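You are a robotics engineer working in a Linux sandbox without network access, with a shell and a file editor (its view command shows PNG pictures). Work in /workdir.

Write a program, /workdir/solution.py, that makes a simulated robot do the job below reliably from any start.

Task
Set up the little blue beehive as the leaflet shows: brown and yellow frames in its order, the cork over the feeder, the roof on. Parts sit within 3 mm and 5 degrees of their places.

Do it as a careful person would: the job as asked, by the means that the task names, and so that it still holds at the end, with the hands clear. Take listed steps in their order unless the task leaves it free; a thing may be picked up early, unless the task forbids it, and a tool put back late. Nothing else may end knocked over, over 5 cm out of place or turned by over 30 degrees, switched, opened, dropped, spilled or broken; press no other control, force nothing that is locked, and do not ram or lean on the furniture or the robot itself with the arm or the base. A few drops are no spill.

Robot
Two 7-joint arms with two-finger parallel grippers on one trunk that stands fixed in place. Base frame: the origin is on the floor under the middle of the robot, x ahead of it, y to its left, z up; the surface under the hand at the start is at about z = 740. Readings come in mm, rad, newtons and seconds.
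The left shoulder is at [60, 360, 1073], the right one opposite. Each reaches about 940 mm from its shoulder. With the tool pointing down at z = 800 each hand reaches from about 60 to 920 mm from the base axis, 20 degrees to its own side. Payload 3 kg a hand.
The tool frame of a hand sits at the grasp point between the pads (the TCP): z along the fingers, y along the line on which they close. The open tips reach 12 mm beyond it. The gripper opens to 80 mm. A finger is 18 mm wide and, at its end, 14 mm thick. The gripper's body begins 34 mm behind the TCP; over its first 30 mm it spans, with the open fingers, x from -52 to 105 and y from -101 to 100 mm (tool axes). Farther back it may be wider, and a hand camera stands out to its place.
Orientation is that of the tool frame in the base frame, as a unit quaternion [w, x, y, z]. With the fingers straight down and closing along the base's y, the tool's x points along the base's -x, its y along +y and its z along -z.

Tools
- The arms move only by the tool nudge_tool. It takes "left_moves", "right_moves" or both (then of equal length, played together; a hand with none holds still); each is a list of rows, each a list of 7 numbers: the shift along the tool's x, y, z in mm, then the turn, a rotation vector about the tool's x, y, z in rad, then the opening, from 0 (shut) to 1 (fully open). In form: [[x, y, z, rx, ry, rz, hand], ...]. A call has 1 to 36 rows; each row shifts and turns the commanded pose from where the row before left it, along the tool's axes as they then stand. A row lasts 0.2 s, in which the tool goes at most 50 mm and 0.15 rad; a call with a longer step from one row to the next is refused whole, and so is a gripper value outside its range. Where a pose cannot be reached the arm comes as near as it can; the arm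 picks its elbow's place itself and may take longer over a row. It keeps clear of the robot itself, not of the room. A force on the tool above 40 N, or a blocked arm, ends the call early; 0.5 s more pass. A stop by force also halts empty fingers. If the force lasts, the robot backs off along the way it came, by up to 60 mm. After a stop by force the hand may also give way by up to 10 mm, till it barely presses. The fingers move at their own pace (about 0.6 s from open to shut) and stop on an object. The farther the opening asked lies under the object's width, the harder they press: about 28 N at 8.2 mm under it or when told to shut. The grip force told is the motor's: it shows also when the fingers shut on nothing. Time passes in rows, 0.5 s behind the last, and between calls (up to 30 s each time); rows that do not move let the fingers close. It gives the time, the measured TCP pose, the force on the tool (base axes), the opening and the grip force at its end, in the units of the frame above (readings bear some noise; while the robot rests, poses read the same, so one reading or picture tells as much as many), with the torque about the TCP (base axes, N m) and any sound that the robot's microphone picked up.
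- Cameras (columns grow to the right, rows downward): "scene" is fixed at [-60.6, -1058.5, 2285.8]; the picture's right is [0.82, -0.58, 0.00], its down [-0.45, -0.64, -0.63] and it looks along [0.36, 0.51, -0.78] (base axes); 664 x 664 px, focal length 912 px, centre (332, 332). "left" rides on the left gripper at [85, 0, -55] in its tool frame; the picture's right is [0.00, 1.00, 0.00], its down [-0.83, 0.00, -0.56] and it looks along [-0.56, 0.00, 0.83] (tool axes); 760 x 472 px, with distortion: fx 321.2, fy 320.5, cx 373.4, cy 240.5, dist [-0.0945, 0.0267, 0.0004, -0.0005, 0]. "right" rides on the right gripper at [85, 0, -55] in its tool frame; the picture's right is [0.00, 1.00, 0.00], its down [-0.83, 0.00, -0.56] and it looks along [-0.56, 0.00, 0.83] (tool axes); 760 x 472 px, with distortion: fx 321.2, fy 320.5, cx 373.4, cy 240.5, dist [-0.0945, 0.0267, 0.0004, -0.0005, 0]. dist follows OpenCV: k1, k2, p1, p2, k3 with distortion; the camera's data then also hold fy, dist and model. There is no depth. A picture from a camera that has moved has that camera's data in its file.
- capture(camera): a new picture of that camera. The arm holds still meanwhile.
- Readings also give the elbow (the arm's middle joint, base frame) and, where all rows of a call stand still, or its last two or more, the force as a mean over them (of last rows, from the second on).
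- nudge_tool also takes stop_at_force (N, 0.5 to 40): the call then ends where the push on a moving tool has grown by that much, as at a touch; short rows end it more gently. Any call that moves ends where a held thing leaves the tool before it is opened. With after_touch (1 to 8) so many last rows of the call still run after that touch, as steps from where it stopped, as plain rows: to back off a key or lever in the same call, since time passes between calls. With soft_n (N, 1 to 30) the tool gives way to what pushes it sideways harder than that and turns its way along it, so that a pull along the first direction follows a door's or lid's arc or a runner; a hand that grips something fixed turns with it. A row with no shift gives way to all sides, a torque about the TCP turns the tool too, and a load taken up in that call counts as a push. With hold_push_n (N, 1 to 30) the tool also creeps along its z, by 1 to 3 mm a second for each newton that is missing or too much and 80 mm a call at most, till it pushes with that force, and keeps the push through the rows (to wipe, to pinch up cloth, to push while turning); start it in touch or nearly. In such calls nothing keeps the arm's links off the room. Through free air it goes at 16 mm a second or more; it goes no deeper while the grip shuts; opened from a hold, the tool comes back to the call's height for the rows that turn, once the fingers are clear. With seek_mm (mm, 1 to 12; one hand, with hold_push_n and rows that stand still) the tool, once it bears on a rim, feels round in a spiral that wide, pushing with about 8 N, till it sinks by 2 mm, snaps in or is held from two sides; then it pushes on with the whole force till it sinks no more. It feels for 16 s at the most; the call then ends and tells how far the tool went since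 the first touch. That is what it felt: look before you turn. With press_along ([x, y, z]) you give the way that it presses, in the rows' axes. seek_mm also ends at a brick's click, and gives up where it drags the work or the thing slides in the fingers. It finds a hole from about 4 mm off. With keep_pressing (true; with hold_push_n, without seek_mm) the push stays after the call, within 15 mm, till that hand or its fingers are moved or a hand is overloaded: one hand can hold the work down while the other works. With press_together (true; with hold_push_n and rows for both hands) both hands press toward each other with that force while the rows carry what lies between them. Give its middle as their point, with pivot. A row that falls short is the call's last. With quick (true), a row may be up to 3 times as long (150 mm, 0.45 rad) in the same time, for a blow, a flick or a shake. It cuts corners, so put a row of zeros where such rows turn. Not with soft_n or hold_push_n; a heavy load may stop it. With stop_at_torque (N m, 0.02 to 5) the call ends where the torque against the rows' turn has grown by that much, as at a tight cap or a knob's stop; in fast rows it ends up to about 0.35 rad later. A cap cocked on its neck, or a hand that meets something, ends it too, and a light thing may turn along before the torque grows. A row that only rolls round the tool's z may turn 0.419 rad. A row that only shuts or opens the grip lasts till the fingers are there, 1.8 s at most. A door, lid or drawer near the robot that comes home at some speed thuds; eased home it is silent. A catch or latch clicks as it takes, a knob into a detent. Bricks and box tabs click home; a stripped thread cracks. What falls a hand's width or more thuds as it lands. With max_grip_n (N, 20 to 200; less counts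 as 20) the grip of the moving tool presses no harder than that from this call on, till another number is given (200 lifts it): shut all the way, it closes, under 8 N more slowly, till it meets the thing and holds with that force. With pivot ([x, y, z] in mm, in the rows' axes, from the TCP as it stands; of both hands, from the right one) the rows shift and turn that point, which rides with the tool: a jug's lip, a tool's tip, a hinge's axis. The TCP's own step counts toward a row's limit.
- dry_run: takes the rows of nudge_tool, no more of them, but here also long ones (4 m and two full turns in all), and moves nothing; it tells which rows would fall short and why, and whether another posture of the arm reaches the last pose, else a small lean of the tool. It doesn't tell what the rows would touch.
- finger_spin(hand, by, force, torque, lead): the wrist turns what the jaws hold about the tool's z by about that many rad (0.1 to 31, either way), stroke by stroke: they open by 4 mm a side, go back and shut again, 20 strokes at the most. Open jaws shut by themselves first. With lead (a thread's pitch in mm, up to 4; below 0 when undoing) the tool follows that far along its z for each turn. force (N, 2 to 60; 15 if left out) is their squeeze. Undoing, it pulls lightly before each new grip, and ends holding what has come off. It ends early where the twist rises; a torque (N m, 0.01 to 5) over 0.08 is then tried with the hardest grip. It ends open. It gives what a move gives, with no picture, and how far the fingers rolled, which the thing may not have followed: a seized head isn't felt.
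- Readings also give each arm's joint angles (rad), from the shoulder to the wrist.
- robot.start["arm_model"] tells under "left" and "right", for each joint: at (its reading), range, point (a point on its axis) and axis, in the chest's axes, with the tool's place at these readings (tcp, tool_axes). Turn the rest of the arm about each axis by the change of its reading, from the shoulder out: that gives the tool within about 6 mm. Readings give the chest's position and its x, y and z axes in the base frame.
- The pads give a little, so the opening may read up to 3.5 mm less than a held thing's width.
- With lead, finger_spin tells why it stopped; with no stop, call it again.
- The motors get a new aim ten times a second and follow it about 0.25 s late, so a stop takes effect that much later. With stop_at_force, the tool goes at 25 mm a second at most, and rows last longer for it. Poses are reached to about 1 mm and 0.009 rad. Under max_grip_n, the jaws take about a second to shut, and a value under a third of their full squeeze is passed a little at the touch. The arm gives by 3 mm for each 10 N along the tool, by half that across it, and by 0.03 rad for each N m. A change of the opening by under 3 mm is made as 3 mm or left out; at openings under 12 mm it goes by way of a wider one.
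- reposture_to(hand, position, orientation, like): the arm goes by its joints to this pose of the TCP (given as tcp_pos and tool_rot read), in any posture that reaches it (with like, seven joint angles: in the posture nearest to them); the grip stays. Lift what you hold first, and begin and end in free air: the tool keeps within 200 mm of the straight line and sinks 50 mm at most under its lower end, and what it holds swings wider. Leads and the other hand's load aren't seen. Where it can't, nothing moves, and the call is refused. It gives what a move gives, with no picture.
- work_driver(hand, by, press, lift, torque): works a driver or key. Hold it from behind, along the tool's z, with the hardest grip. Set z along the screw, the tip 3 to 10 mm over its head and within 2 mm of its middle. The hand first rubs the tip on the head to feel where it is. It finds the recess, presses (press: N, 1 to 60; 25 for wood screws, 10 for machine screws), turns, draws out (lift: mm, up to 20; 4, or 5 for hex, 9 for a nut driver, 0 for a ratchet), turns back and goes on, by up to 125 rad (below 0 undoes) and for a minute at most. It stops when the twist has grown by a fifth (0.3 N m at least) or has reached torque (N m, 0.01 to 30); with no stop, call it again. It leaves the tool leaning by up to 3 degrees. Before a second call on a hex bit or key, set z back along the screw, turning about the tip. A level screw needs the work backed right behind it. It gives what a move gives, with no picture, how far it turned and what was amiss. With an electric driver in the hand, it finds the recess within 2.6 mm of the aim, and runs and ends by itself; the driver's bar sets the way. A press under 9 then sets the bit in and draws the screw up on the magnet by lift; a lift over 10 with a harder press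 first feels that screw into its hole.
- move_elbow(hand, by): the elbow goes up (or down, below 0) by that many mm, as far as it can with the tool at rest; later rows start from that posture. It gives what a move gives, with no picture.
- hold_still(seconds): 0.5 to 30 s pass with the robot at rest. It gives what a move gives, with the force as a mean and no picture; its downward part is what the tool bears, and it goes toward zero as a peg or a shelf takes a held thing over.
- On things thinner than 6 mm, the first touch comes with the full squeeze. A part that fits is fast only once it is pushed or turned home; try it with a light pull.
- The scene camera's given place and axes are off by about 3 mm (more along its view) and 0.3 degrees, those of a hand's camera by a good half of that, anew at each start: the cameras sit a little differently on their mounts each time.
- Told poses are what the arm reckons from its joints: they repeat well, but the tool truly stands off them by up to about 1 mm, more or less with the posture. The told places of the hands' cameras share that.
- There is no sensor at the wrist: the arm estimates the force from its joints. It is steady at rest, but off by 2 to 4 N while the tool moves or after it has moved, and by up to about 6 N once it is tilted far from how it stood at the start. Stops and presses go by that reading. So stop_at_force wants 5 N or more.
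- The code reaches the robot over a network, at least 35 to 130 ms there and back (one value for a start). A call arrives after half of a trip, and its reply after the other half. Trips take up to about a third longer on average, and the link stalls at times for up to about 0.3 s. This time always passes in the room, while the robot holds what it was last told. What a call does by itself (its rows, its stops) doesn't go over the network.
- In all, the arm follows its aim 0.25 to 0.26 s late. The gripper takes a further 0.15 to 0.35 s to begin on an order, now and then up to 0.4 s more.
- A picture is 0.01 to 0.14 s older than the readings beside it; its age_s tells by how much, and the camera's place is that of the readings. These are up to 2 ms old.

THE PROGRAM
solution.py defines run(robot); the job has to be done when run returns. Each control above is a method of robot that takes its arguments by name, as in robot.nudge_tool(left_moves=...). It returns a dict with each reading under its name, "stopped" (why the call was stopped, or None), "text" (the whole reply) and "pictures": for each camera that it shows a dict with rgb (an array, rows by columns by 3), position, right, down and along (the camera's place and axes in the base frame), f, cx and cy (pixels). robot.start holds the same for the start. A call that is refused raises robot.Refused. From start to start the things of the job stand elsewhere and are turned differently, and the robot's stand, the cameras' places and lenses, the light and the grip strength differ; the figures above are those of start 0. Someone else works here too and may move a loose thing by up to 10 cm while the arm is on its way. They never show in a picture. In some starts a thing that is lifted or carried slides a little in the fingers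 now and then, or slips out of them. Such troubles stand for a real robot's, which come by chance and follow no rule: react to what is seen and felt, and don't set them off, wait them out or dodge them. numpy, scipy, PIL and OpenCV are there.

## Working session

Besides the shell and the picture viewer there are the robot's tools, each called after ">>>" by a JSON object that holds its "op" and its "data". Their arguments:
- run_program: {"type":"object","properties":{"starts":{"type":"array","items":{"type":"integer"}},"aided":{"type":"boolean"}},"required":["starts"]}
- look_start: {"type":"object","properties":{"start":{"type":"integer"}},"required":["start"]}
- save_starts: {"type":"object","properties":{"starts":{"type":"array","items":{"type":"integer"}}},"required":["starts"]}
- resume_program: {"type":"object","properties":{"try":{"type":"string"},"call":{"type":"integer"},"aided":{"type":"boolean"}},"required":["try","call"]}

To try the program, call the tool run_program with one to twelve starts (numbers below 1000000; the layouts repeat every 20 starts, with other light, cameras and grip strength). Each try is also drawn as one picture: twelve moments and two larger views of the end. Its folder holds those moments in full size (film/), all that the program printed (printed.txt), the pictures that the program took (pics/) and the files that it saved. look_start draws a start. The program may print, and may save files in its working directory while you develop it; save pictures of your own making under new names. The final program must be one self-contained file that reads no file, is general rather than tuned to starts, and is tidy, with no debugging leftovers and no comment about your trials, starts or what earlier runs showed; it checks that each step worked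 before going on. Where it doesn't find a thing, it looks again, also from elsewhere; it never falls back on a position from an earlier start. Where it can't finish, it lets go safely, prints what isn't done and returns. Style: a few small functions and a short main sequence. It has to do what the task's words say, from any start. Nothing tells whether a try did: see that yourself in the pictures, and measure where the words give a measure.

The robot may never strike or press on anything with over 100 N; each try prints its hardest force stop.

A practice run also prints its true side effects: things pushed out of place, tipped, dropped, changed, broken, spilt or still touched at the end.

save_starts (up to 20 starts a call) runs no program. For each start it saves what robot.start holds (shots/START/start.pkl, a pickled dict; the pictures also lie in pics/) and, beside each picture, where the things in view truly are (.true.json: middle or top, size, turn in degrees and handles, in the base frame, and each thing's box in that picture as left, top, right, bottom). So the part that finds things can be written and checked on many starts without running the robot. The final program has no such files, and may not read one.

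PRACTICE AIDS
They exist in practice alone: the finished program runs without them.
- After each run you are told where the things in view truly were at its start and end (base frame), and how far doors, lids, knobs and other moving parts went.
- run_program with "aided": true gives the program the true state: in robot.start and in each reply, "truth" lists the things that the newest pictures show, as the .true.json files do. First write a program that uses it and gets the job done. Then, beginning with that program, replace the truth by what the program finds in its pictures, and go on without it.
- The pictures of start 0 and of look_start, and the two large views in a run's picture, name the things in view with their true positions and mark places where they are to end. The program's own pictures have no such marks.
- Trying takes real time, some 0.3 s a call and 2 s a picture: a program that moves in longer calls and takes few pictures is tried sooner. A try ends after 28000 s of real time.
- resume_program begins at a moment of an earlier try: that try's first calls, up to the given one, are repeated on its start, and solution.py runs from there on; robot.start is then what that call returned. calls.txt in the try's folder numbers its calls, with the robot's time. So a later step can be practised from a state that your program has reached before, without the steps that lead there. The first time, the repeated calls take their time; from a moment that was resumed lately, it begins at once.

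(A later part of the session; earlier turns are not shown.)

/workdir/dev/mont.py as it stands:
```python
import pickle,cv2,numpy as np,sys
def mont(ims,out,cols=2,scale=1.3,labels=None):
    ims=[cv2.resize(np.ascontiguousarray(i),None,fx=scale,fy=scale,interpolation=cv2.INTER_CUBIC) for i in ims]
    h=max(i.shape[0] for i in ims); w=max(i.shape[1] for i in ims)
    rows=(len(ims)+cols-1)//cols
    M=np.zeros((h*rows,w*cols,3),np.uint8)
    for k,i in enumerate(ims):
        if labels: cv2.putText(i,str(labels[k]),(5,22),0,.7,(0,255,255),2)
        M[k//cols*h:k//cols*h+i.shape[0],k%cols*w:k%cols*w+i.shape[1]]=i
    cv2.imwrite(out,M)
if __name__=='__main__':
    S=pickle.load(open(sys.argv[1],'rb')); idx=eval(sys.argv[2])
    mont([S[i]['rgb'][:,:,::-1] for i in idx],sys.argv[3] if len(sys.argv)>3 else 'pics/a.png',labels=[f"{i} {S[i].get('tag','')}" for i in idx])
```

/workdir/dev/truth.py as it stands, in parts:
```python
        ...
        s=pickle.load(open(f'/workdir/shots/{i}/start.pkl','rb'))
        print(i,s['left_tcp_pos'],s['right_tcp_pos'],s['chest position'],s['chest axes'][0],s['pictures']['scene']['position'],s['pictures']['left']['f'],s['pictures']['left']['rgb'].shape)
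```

View /workdir/pics/a.png

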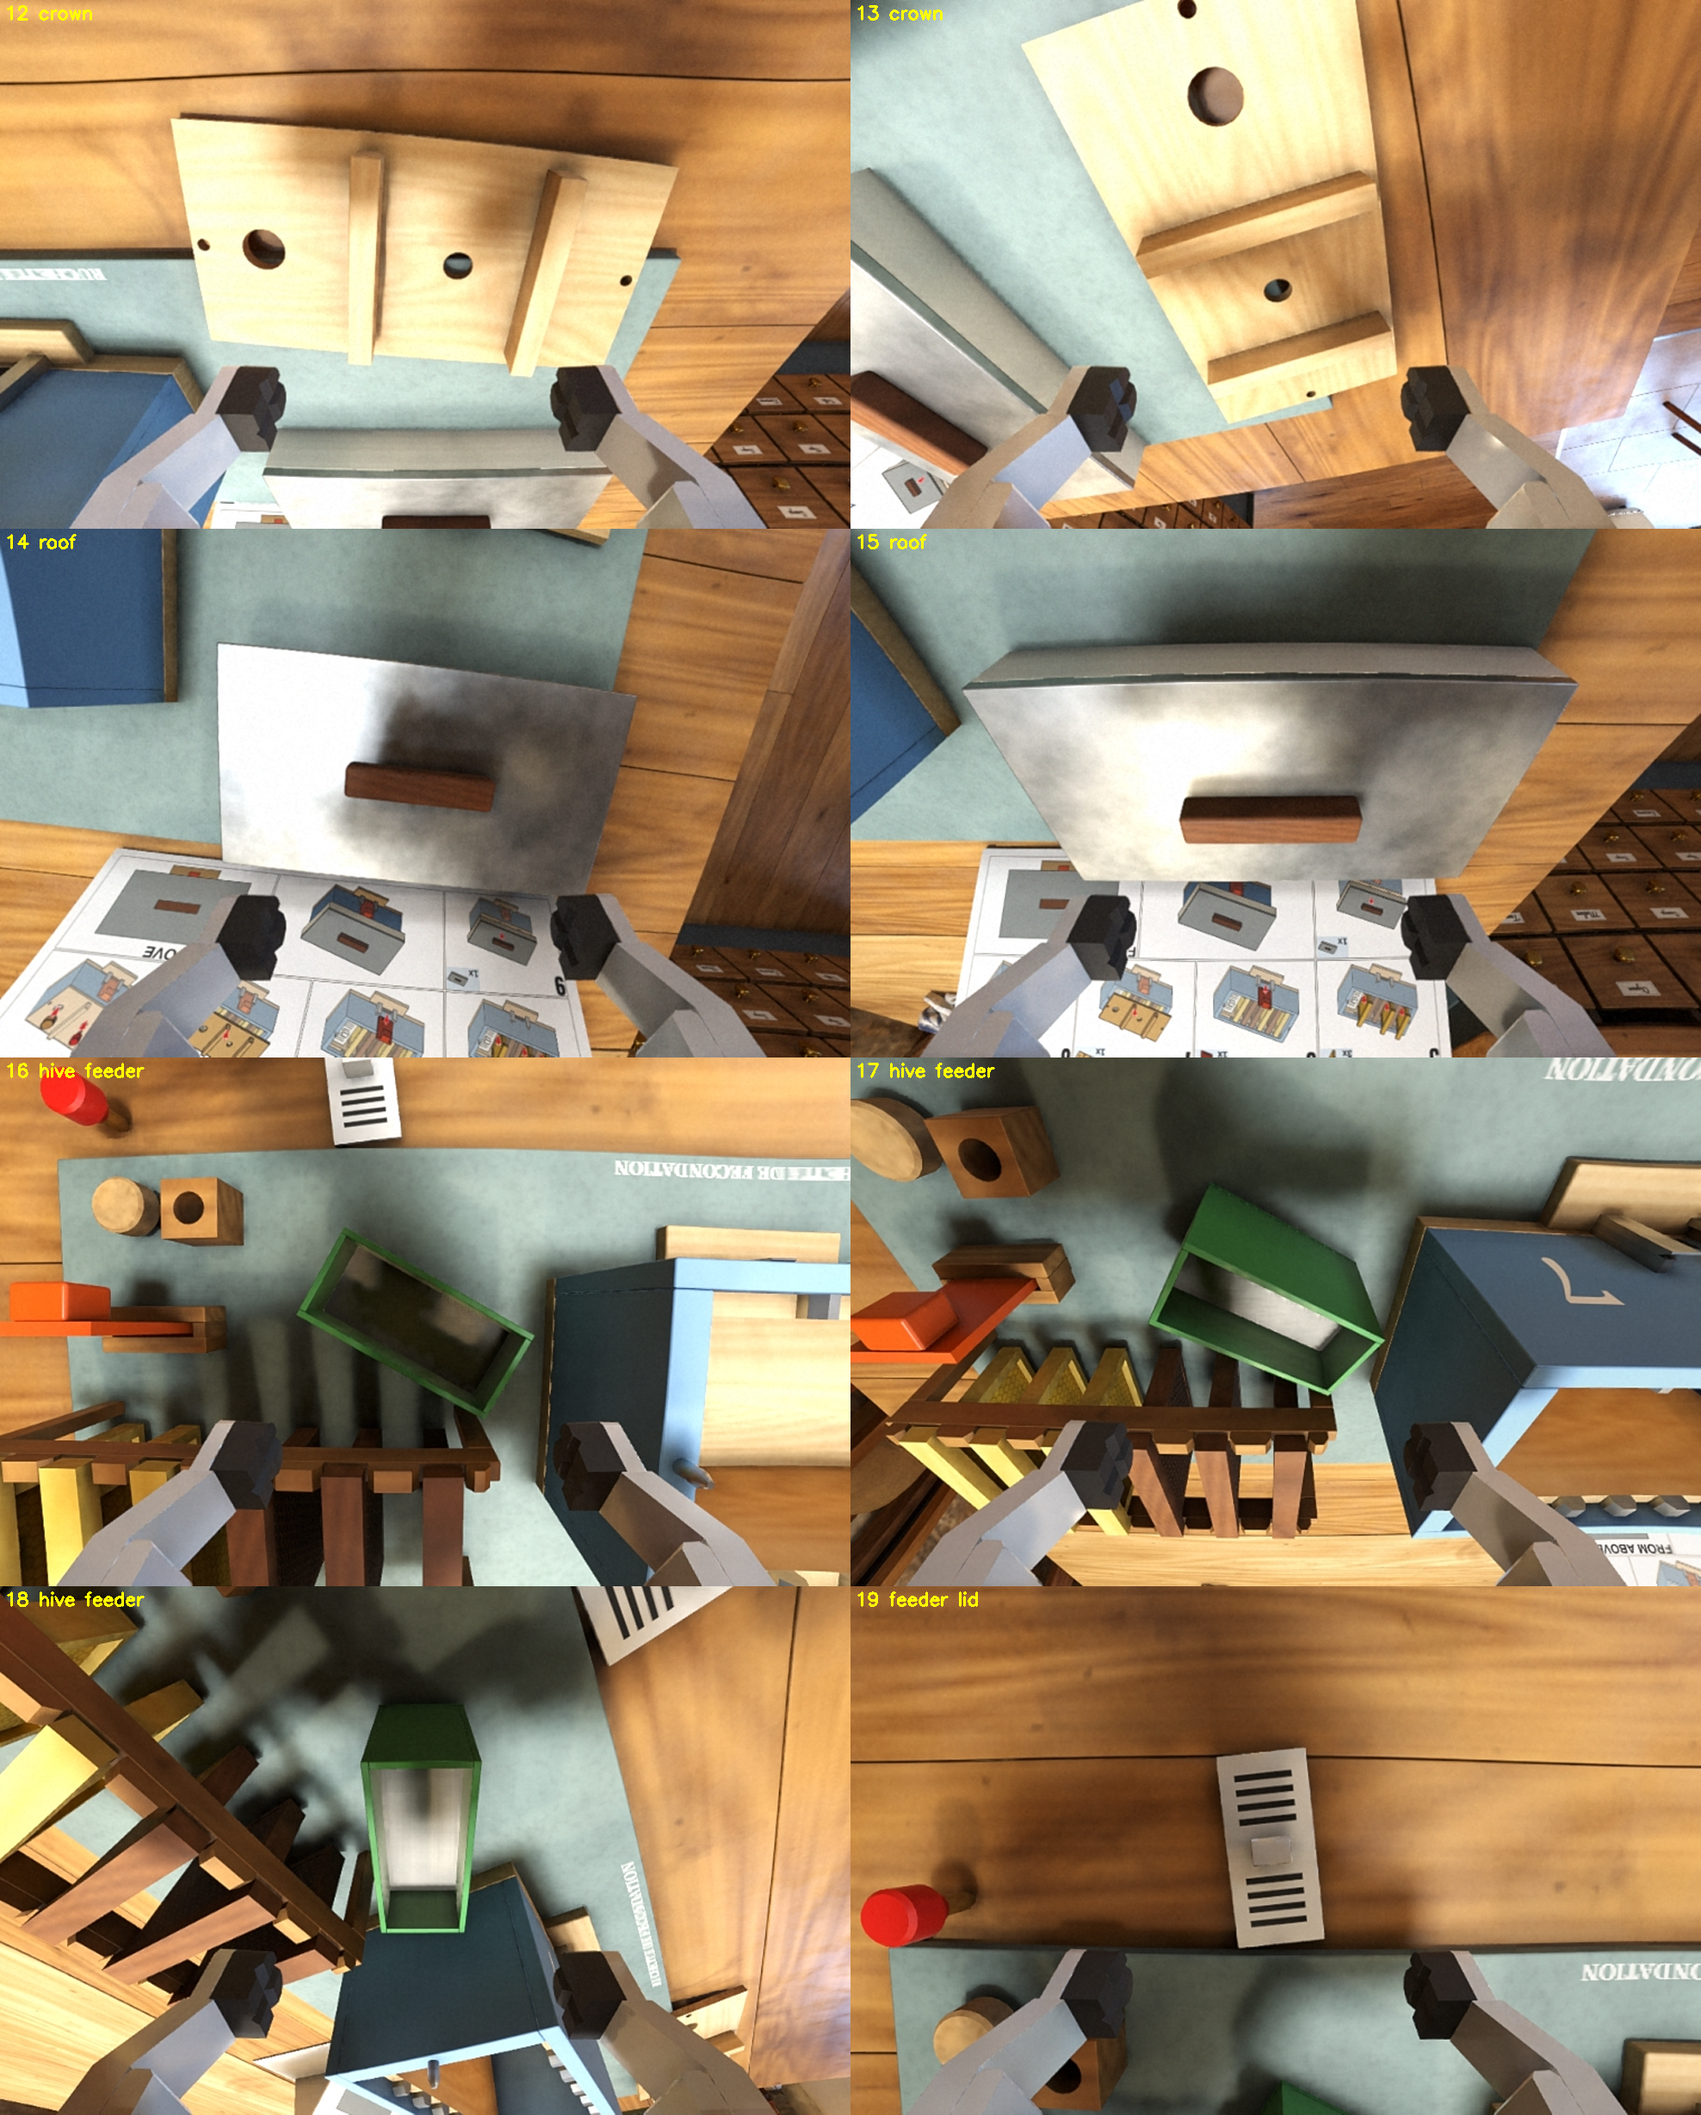

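View /workdir/pics/b.png

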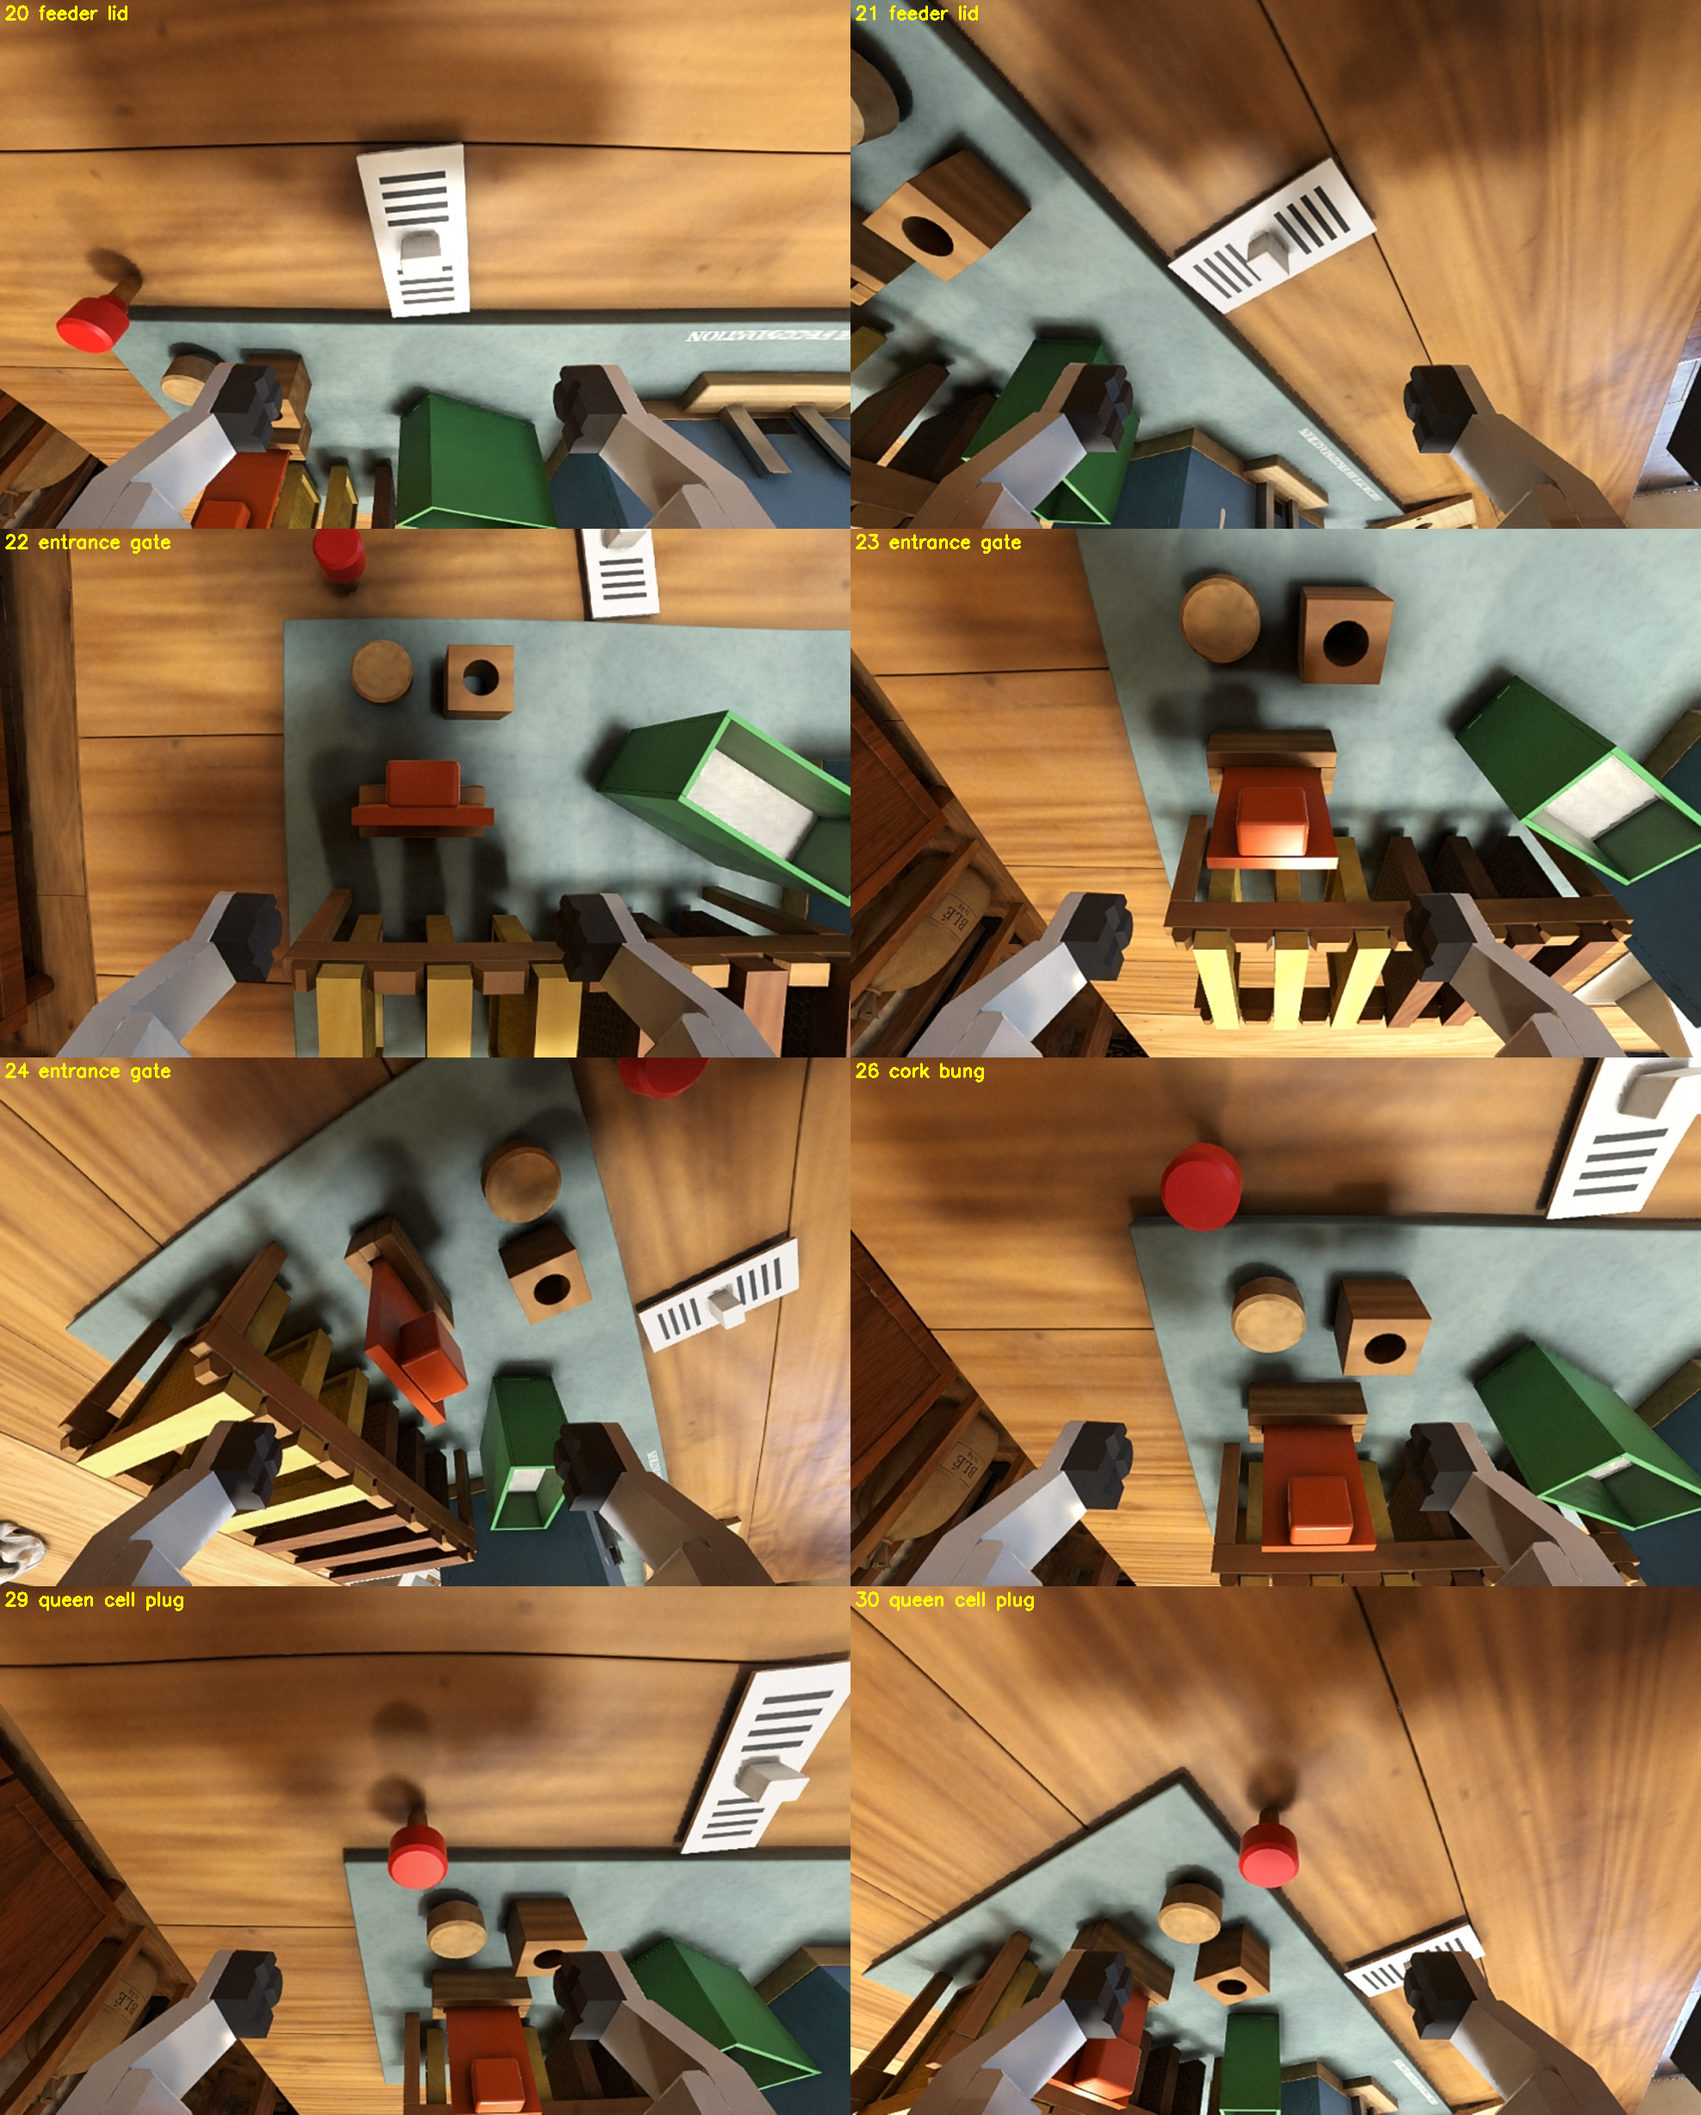

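View /workdir/pics/c.png

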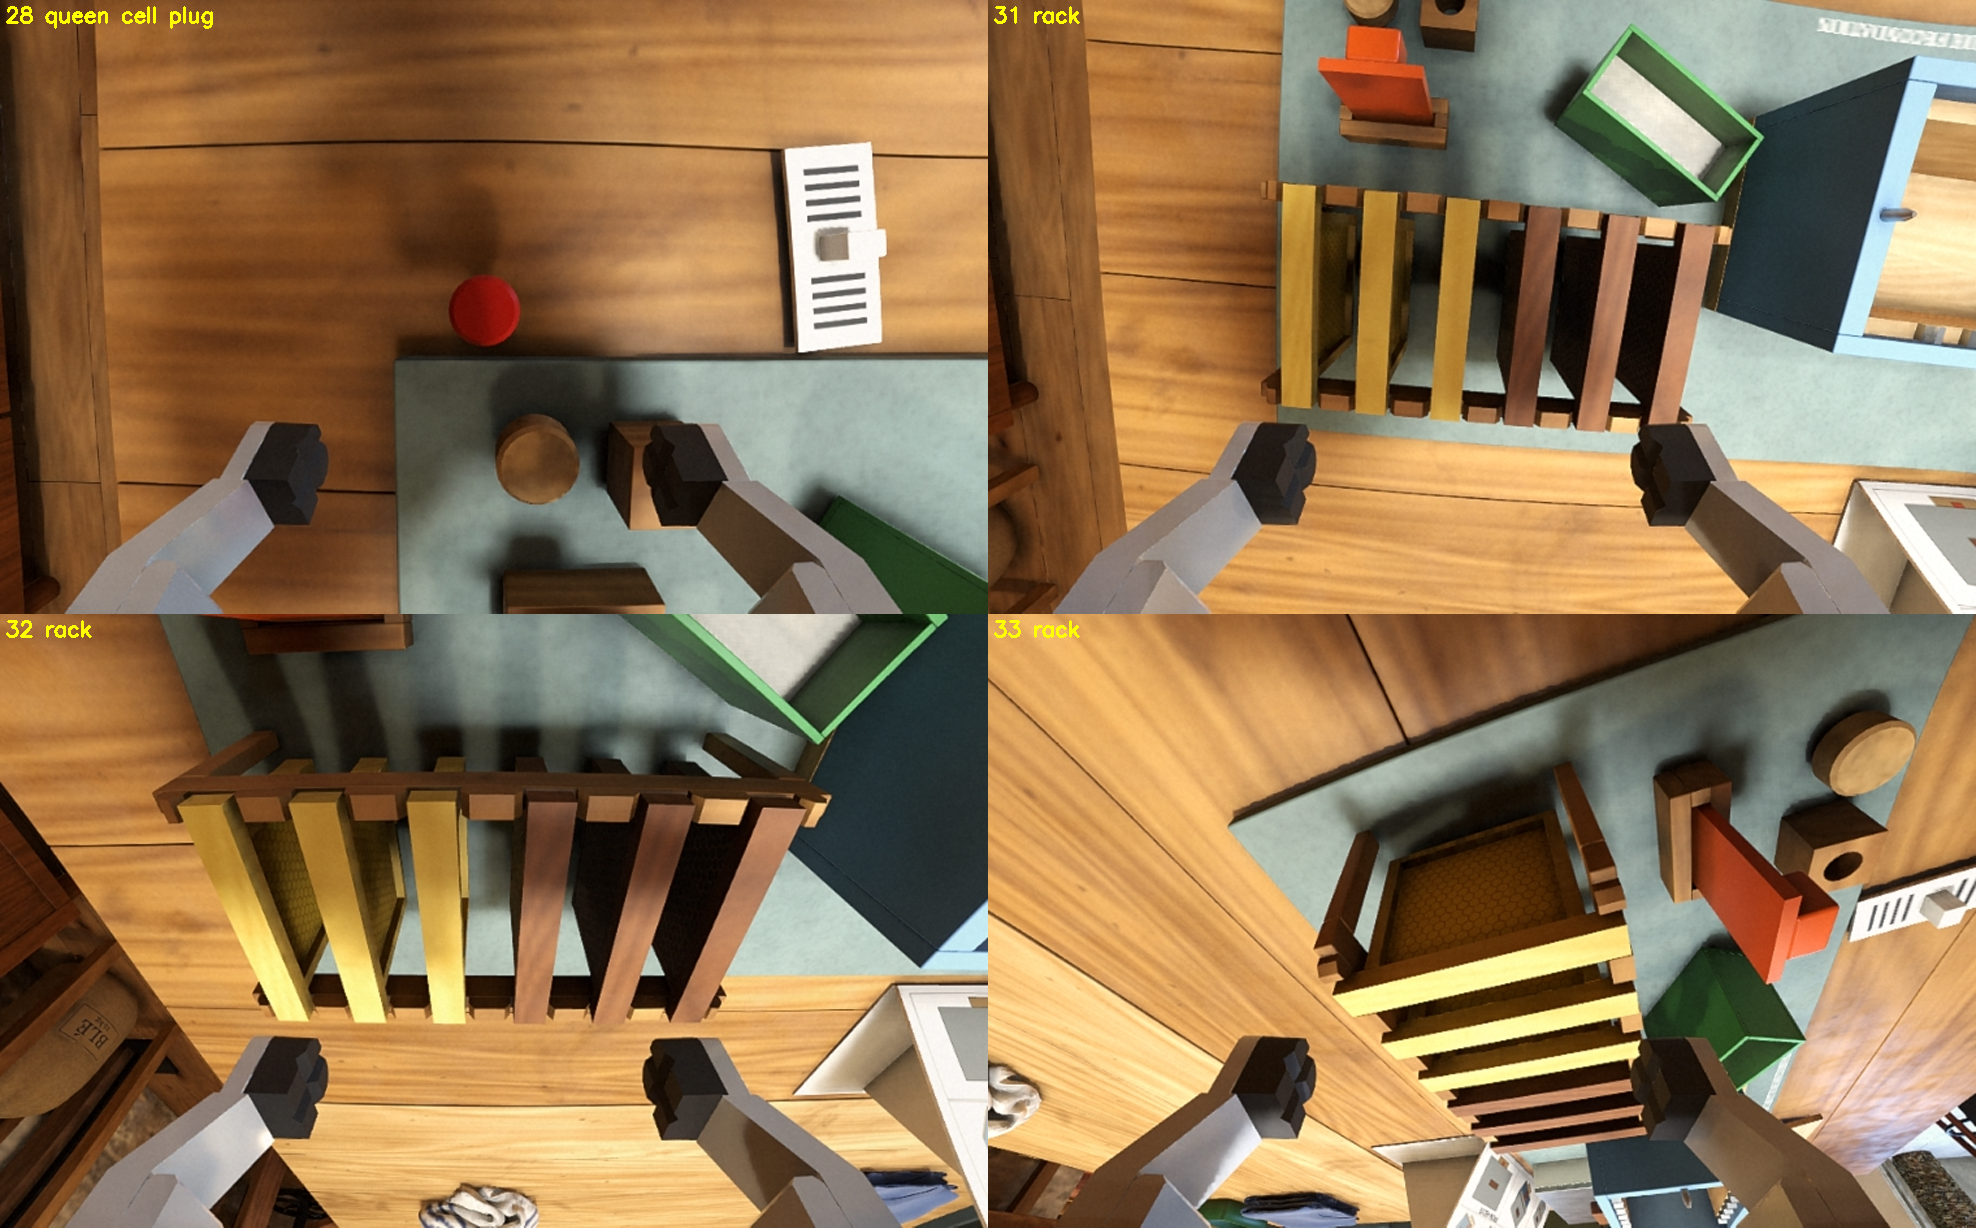

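```bash
cd /workdir
cat > dev/meas.py <<'E'
import pickle,cv2,numpy as np,sys
sys.path.insert(0,'/workdir/dev')
from mont import mont
def proj(p,X):
    X=np.asarray(X,float); d=X-p['position']; z=d@p['along']; x=d@p['right']/z; y=d@p['down']/z
    if 'dist' in p:
        k1,k2,p1,p2,k3=p['dist']; r=x*x+y*y; g=1+k1*r+k2*r*r+k3*r**3
        x,y=x*g+2*p1*x*y+p2*(r+2*x*x),y*g+p1*(r+2*y*y)+2*p2*x*y
    return np.stack([p['f']*x+p['cx'],p.get('fy',p['f'])*y+p['cy']],-1)
def ortho(p,o,u,v,ur,vr,s=4,grid=10,gamma=.7):
    U,V=np.meshgrid(np.arange(ur[0],ur[1],1/s),np.arange(vr[1],vr[0],-1/s))
    X=np.array(o,float)+U[...,None]*np.array(u,float)+V[...,None]*np.array(v,float)
    q=proj(p,X).astype(np.float32)-.5
    im=cv2.remap(p['rgb'][:,:,::-1].copy(),q[...,0],q[...,1],cv2.INTER_CUBIC)
    im=(255*(im/255.)**gamma).astype(np.uint8); g=im.copy()
    for a in range(int(np.ceil(ur[0]/grid))*grid,int(ur[1]),grid):
        x=int(round((a-ur[0])*s)); cv2.line(g,(x,0),(x,im.shape[0]),(255,0,255),1)
    for a in range(int(np.ceil(vr[0]/grid))*grid,int(vr[1]),grid):
        y=int(round((vr[1]-a)*s)); cv2.line(g,(0,y),(im.shape[1],y),(255,0,255),1)
    im=cv2.addWeighted(im,.7,g,.3,0)
    for a in range(int(np.ceil(ur[0]/grid))*grid,int(ur[1]),grid):
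        cv2.putText(im,str(a),(int((a-ur[0])*s)-10,12),0,.38,(0,0,255),1)
    for a in range(int(np.ceil(vr[0]/grid))*grid,int(vr[1]),grid):
        cv2.putText(im,str(a),(0,int((vr[1]-a)*s)+4),0,.38,(0,0,255),1)
    return im
def ray(p,px):
    px=np.array([[px]],float)+.5
    K=np.array([[p['f'],0,p['cx']],[0,p.get('fy',p['f']),p['cy']],[0,0,1]])
    x,y=cv2.undistortPoints(px,K,np.array(p.get('dist',[0]*5),float))[0,0]
    d=x*p['right']+y*p['down']+p['along']; return d/np.linalg.norm(d)
def tri(*obs):
    M=np.zeros((3,3)); b=np.zeros(3)
    for p,px in obs:
        d=ray(p,px); P=np.eye(3)-np.outer(d,d); M+=P; b+=P@p['position']
    X=np.linalg.solve(M,b)
    return X,[np.round(proj(p,X)-.5-px,1).tolist() for p,px in obs]
E
python3 - <<'E'
import sys; sys.path.insert(0,'dev')
from meas import *
S=pickle.load(open('runs/005_start7/shots.pkl','rb'))
def m(i,x,y):
    k=i%6; return S[i],((x-988*(k%2))/1.3,(y-614*(k//2))/1.3)
O=np.array([655,110,752])
def t(n,*o):
    X,e=tri(*[m(*a) for a in o]); print(n,(X-O).round(1),e)
t('rim FL',(0,743,168),(1,1649,114),(2,955,735),(7,1783,442),(8,879,1121))
t('rim FR',(0,206,169),(2,239,728),(7,1169,441),(8,88,1128))
t('ledge BR front',(0,252,401),(1,1041,421),(3,1327,946),(4,62,1559))
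t('divider top back',(0,373,378),(1,1225,388),(2,440,1001),(3,1459,876),(4,235,1493))
t('floor BL',(0,641,371),(1,1556,377),(2,744,988),(3,1782,856))
t('floor BR',(0,317,372),(1,1179,376),(2,363,990),(3,1368,853),(4,183,1469))
t('spacer top',(0,458,414),(1,1282,440),(2,573,1059),(3,1610,968),(4,310,1583))
t('landing',(5,1357,1483),(6,369,277),(7,1367,228),(8,344,833))
t('guide R top outer',(6,401,332),(7,1408,322),(8,398,958),(9,1460,1025))
t('guide R top inner',(6,433,331),(7,1437,321),(8,435,958),(9,1481,1015))
t('pin tip',(0,747,306),(1,1645,307),(2,969,919),(4,731,1470))
a=ortho(S[1],O+[0,0,107],[0,-1,0],[1,0,0],(-140,140),(-75,75),s=6.5)
b=ortho(S[8],O+[-69,0,0],[0,-1,0],[0,0,1],(-70,70),(-10,60),s=6.5)
c=ortho(S[6],O+[0,0,52],[0,-1,0],[1,0,0],(-45,45),(-100,-55),s=10,gamma=.5)
c=np.pad(c,((0,b.shape[0]-c.shape[0]),(0,a.shape[1]-b.shape[1]-c.shape[1]),(0,0)))
cv2.imwrite('pics/a.png',np.vstack([a,np.hstack([b,c])]))
E
```

```text
rim FL [-68.5 132.8 119.4] [[-0.3, -0.9], [0.2, 0.4], [-0.1, 0.8], [-0.0, 0.5], [0.2, -0.4]]
rim FR [ -68.3 -132.3  119.2] [[0.2, -0.3], [-0.2, 0.2], [-0.2, 0.6], [0.3, -0.8]]
ledge BR front [  51.  -118.2  104.9] [[0.4, 0.2], [-0.4, -0.3], [-0.3, -0.3], [0.3, 0.3]]
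divider top back [ 48.8 -67.3  50.6] [[0.0, 0.4], [-1.3, -1.1], [-0.1, 0.5], [0.1, 0.4], [1.4, -0.5]]
floor BL [ 49.8 120.   19.2] [[0.3, -0.2], [-0.2, -0.0], [1.1, -0.1], [-1.3, 0.2]]
floor BR [  51.2 -119.4   15.6] [[-0.6, 0.1], [-0.3, -0.5], [-0.9, 0.3], [1.5, -0.8], [0.7, 0.5]]
spacer top [ 55.3  -7.9 112. ] [[0.2, 1.0], [-4.0, 2.5], [2.9, -0.7], [-1.0, -1.3], [1.4, -2.4]]
landing [-104.1  -58.8   10.1] [[-0.4, 0.2], [0.4, -0.2], [-0.1, -0.0], [0.2, -0.0]]
guide R top outer [-76.4 -33.2  60.3] [[-0.9, 6.0], [0.4, 6.6], [0.9, 8.2], [-12.6, -16.0]]
guide R top inner [-77.3 -19.4  61.9] [[1.4, 5.4], [-0.9, 8.3], [-0.8, 9.9], [-13.9, -19.9]]
pin tip [ -0.3 126.2 133.4] [[0.2, -0.5], [-0.1, -0.4], [-1.1, 0.3], [0.4, 1.0]]
```

View /workdir/pics/a.png

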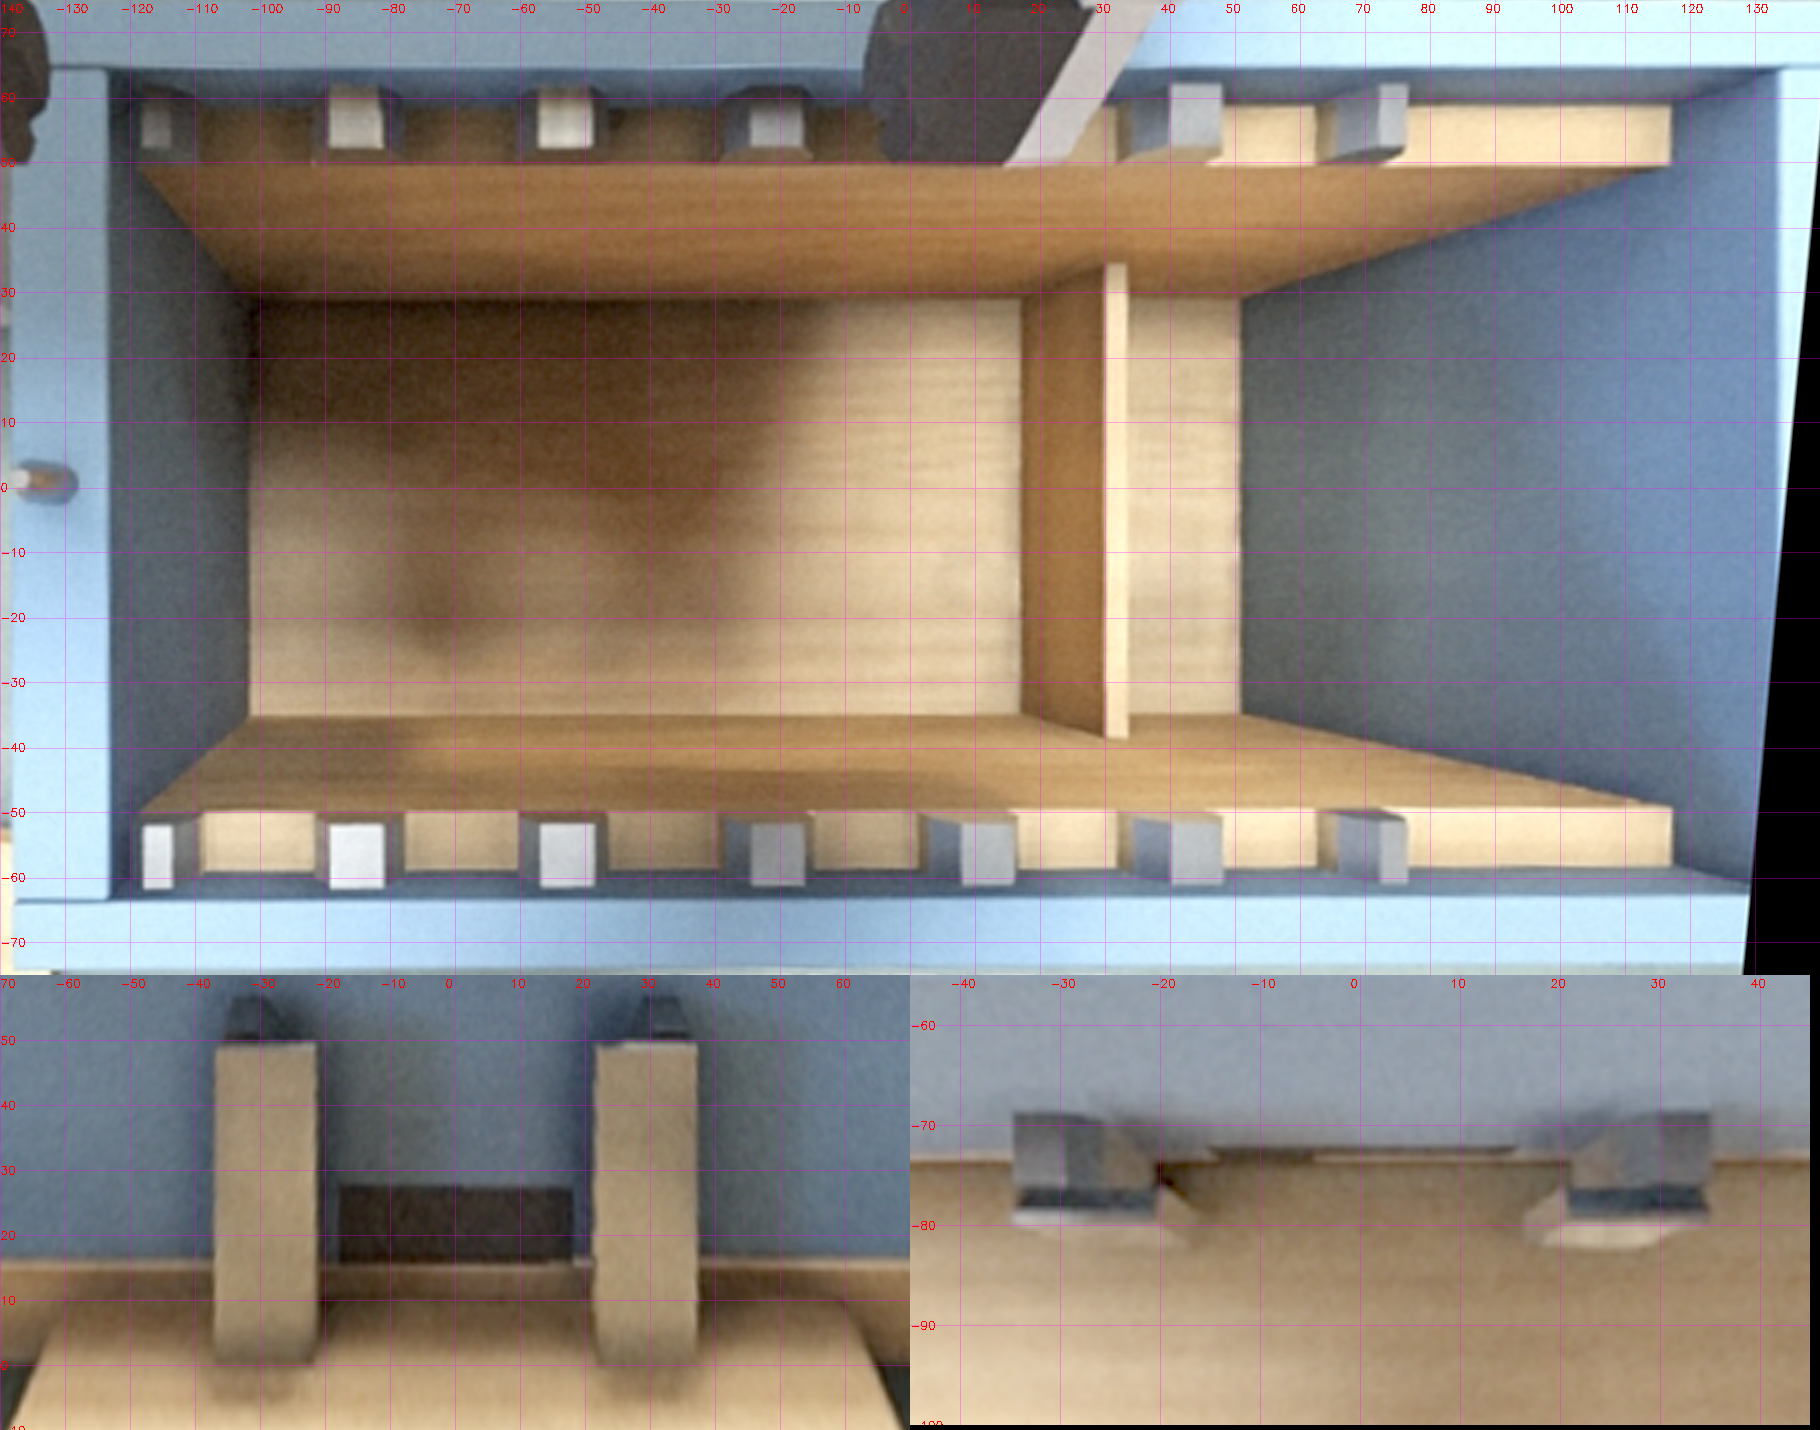

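```bash
cd /workdir; mkdir -p src; cat > src/a_geometry.py <<'E'
"""Sets up the little blue mating hive as its leaflet shows.

Every part is a small solid model. It is found by fitting the model's edges to the pictures of the
hand cameras, taken with a grasp that is free both where it lies and where it goes, measured again
in the fingers, set down by feel and checked in its place. Lengths are in mm, angles in degrees,
and a pose is a 4 x 4 matrix.
"""
from itertools import product

import cv2
import numpy as np
from scipy.spatial import ConvexHull
from scipy.spatial.transform import Rotation

X, Y, Z = np.eye(3)


# ---------------------------------------------------------------- poses

def unit(v):
    return np.asarray(v, float) / np.linalg.norm(v, axis=-1, keepdims=True)


def pose(rotation=np.eye(3), position=(0, 0, 0)):
    result = np.eye(4)
    result[:3, :3], result[:3, 3] = rotation, position
    return result


def shift(x=0.0, y=0.0, z=0.0):
    return pose(position=(x, y, z))


def turn(axis, degrees):
    return pose(Rotation.from_rotvec(unit(axis) * degrees, degrees=True).as_matrix())


def twist(steps):
    """The poses that shift by steps[..., :3] and turn by the rotation vectors steps[..., 3:]."""
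    steps = np.asarray(steps, float)
    result = np.tile(np.eye(4), steps.shape[:-1] + (1, 1))
    result[..., :3, :3] = Rotation.from_rotvec(steps[..., 3:], degrees=True).as_matrix()
    result[..., :3, 3] = steps[..., :3]
    return result


def untwist(a):
    return np.r_[a[:3, 3], Rotation.from_matrix(a[:3, :3]).as_rotvec(degrees=True)]


def inv(a):
    return np.linalg.inv(a)


def apply(a, points):
    return points @ np.swapaxes(a[..., :3, :3], -1, -2) + a[..., None, :3, 3]


def gap(a, b):
    """The distance and the angle between two poses."""
    step = untwist(inv(a) @ b)
    return np.linalg.norm(step[:3]), np.linalg.norm(step[3:])


def swing(a, b):
    """The shortest turn that takes direction a to direction b."""
    return pose(Rotation.align_vectors([b], [a])[0].as_matrix())


# ---------------------------------------------------------------- solids

def box(xs, ys, zs):
    """The corners of a box; a single number stands for a range from minus it to plus it."""
    return np.array(list(product(*[(-r, r) if np.isscalar(r) else r for r in (xs, ys, zs)])), float)


def rod(*rings, y=0.0):
    """The corners of an upright round solid through rings of (radius, height)."""
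    angles = np.arange(24) * np.pi / 12
    return np.array([(r * np.cos(a), y + r * np.sin(a), z) for r, z in rings for a in angles])


def hull_edges(hull, spacing):
    """Points along the edges of a convex solid: rows of place, direction and both face normals."""
    rows = []
    for i, k in product(range(len(hull.simplices)), range(3)):
        j = hull.neighbors[i, k]
        first, second = hull.equations[[i, j], :3]
        if i < j and first @ second < 0.999:
            a, b = hull.points[np.delete(hull.simplices[i], k)]
            count = max(1, round(np.linalg.norm(b - a) / spacing))
            rows += [(a + (b - a) * (n + 0.5) / count, unit(b - a), first, second) for n in range(count)]
    return np.array(rows)


class Shape:
    """A body made of convex solids. Marks (holes, slits) only add their top outline to its edges,
    and blanks only add to its bulk."""

    def __init__(self, solids, marks=(), blanks=(), spacing=3.0):
        self.solids = [*solids, *blanks]
        self.corners = np.vstack(self.solids)
        self.middle = (self.corners.min(0) + self.corners.max(0)) / 2
        self.radius = np.linalg.norm(self.corners - self.middle, axis=1).max()
        hulls = [ConvexHull(s) for s in self.solids]
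        self.planes = [np.unique(h.equations.round(5), axis=0) for h in hulls]
        self.wire = np.vstack([self.corners, *[hull_edges(h, spacing)[:, 0] for h in hulls]])
        edges = np.vstack([hull_edges(h, spacing) for h in hulls[:len(solids)]])
        filled = sum(self.distance(edges[:, 0] + 0.2 * (a * edges[:, 2] + b * edges[:, 3])) < 0
                     for a, b in product((-1, 1), repeat=2))
        outlines = [hull_edges(ConvexHull(m), spacing) for m in marks]
        self.edges = np.vstack([edges[filled % 2 == 1], *[e[e[:, 2:, 2].max(1) > 0.99] for e in outlines]])

    def distance(self, points):
        """How far points lie outside the body (below 0: inside)."""
        return np.min([(points @ p[:, :3].T + p[:, 3]).max(-1) for p in self.planes], axis=0)

    def hides(self, points, eye):
        """Which points the body hides from an eye."""
        hidden = np.zeros(len(points), bool)
        for p in self.planes:
            near, far = points @ p[:, :3].T + p[:, 3] + 0.15, p[:, :3] @ eye + p[:, 3] + 0.15
            cut = near / (near - far + 1e-9)
            enter = np.where(near > 0, np.where(far > 0, 2, cut), 0).max(1)
            leave = np.where((near <= 0) & (far > 0), cut, 1).min(1)
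            hidden |= enter < leave
        return hidden
E
python3 - <<'E'
import sys; sys.path.insert(0,'dev')
from meas import *
S=pickle.load(open('runs/005_start7/shots.pkl','rb'))
def crop(i,X,r,s=900):
    p=S[i]; c=proj(p,X); k=r*321/((np.array(X)-p['position'])@p['along'])
    M=np.float32([[s/2/k,0,s/2-c[0]*s/2/k],[0,s/2/k,s/2-c[1]*s/2/k]])
    return (255*(cv2.warpAffine(p['rgb'][:,:,::-1].copy(),M,(s,s),flags=cv2.INTER_CUBIC)/255)**.6).astype(np.uint8)
mont([crop(20,[496,-319,763],35,480),crop(9,[496,-319,763],35,480),crop(20,[559,-297,764],35,480),crop(21,[559,-297,764],35,480),crop(9,[467,-153,753],60,480),crop(28,[467,-153,753],60,480),crop(33,[624,-275,800],60,480),crop(33,[745,-305,800],75,480)],'pics/a.png',4,1)
E
```

```text
(no output)
```

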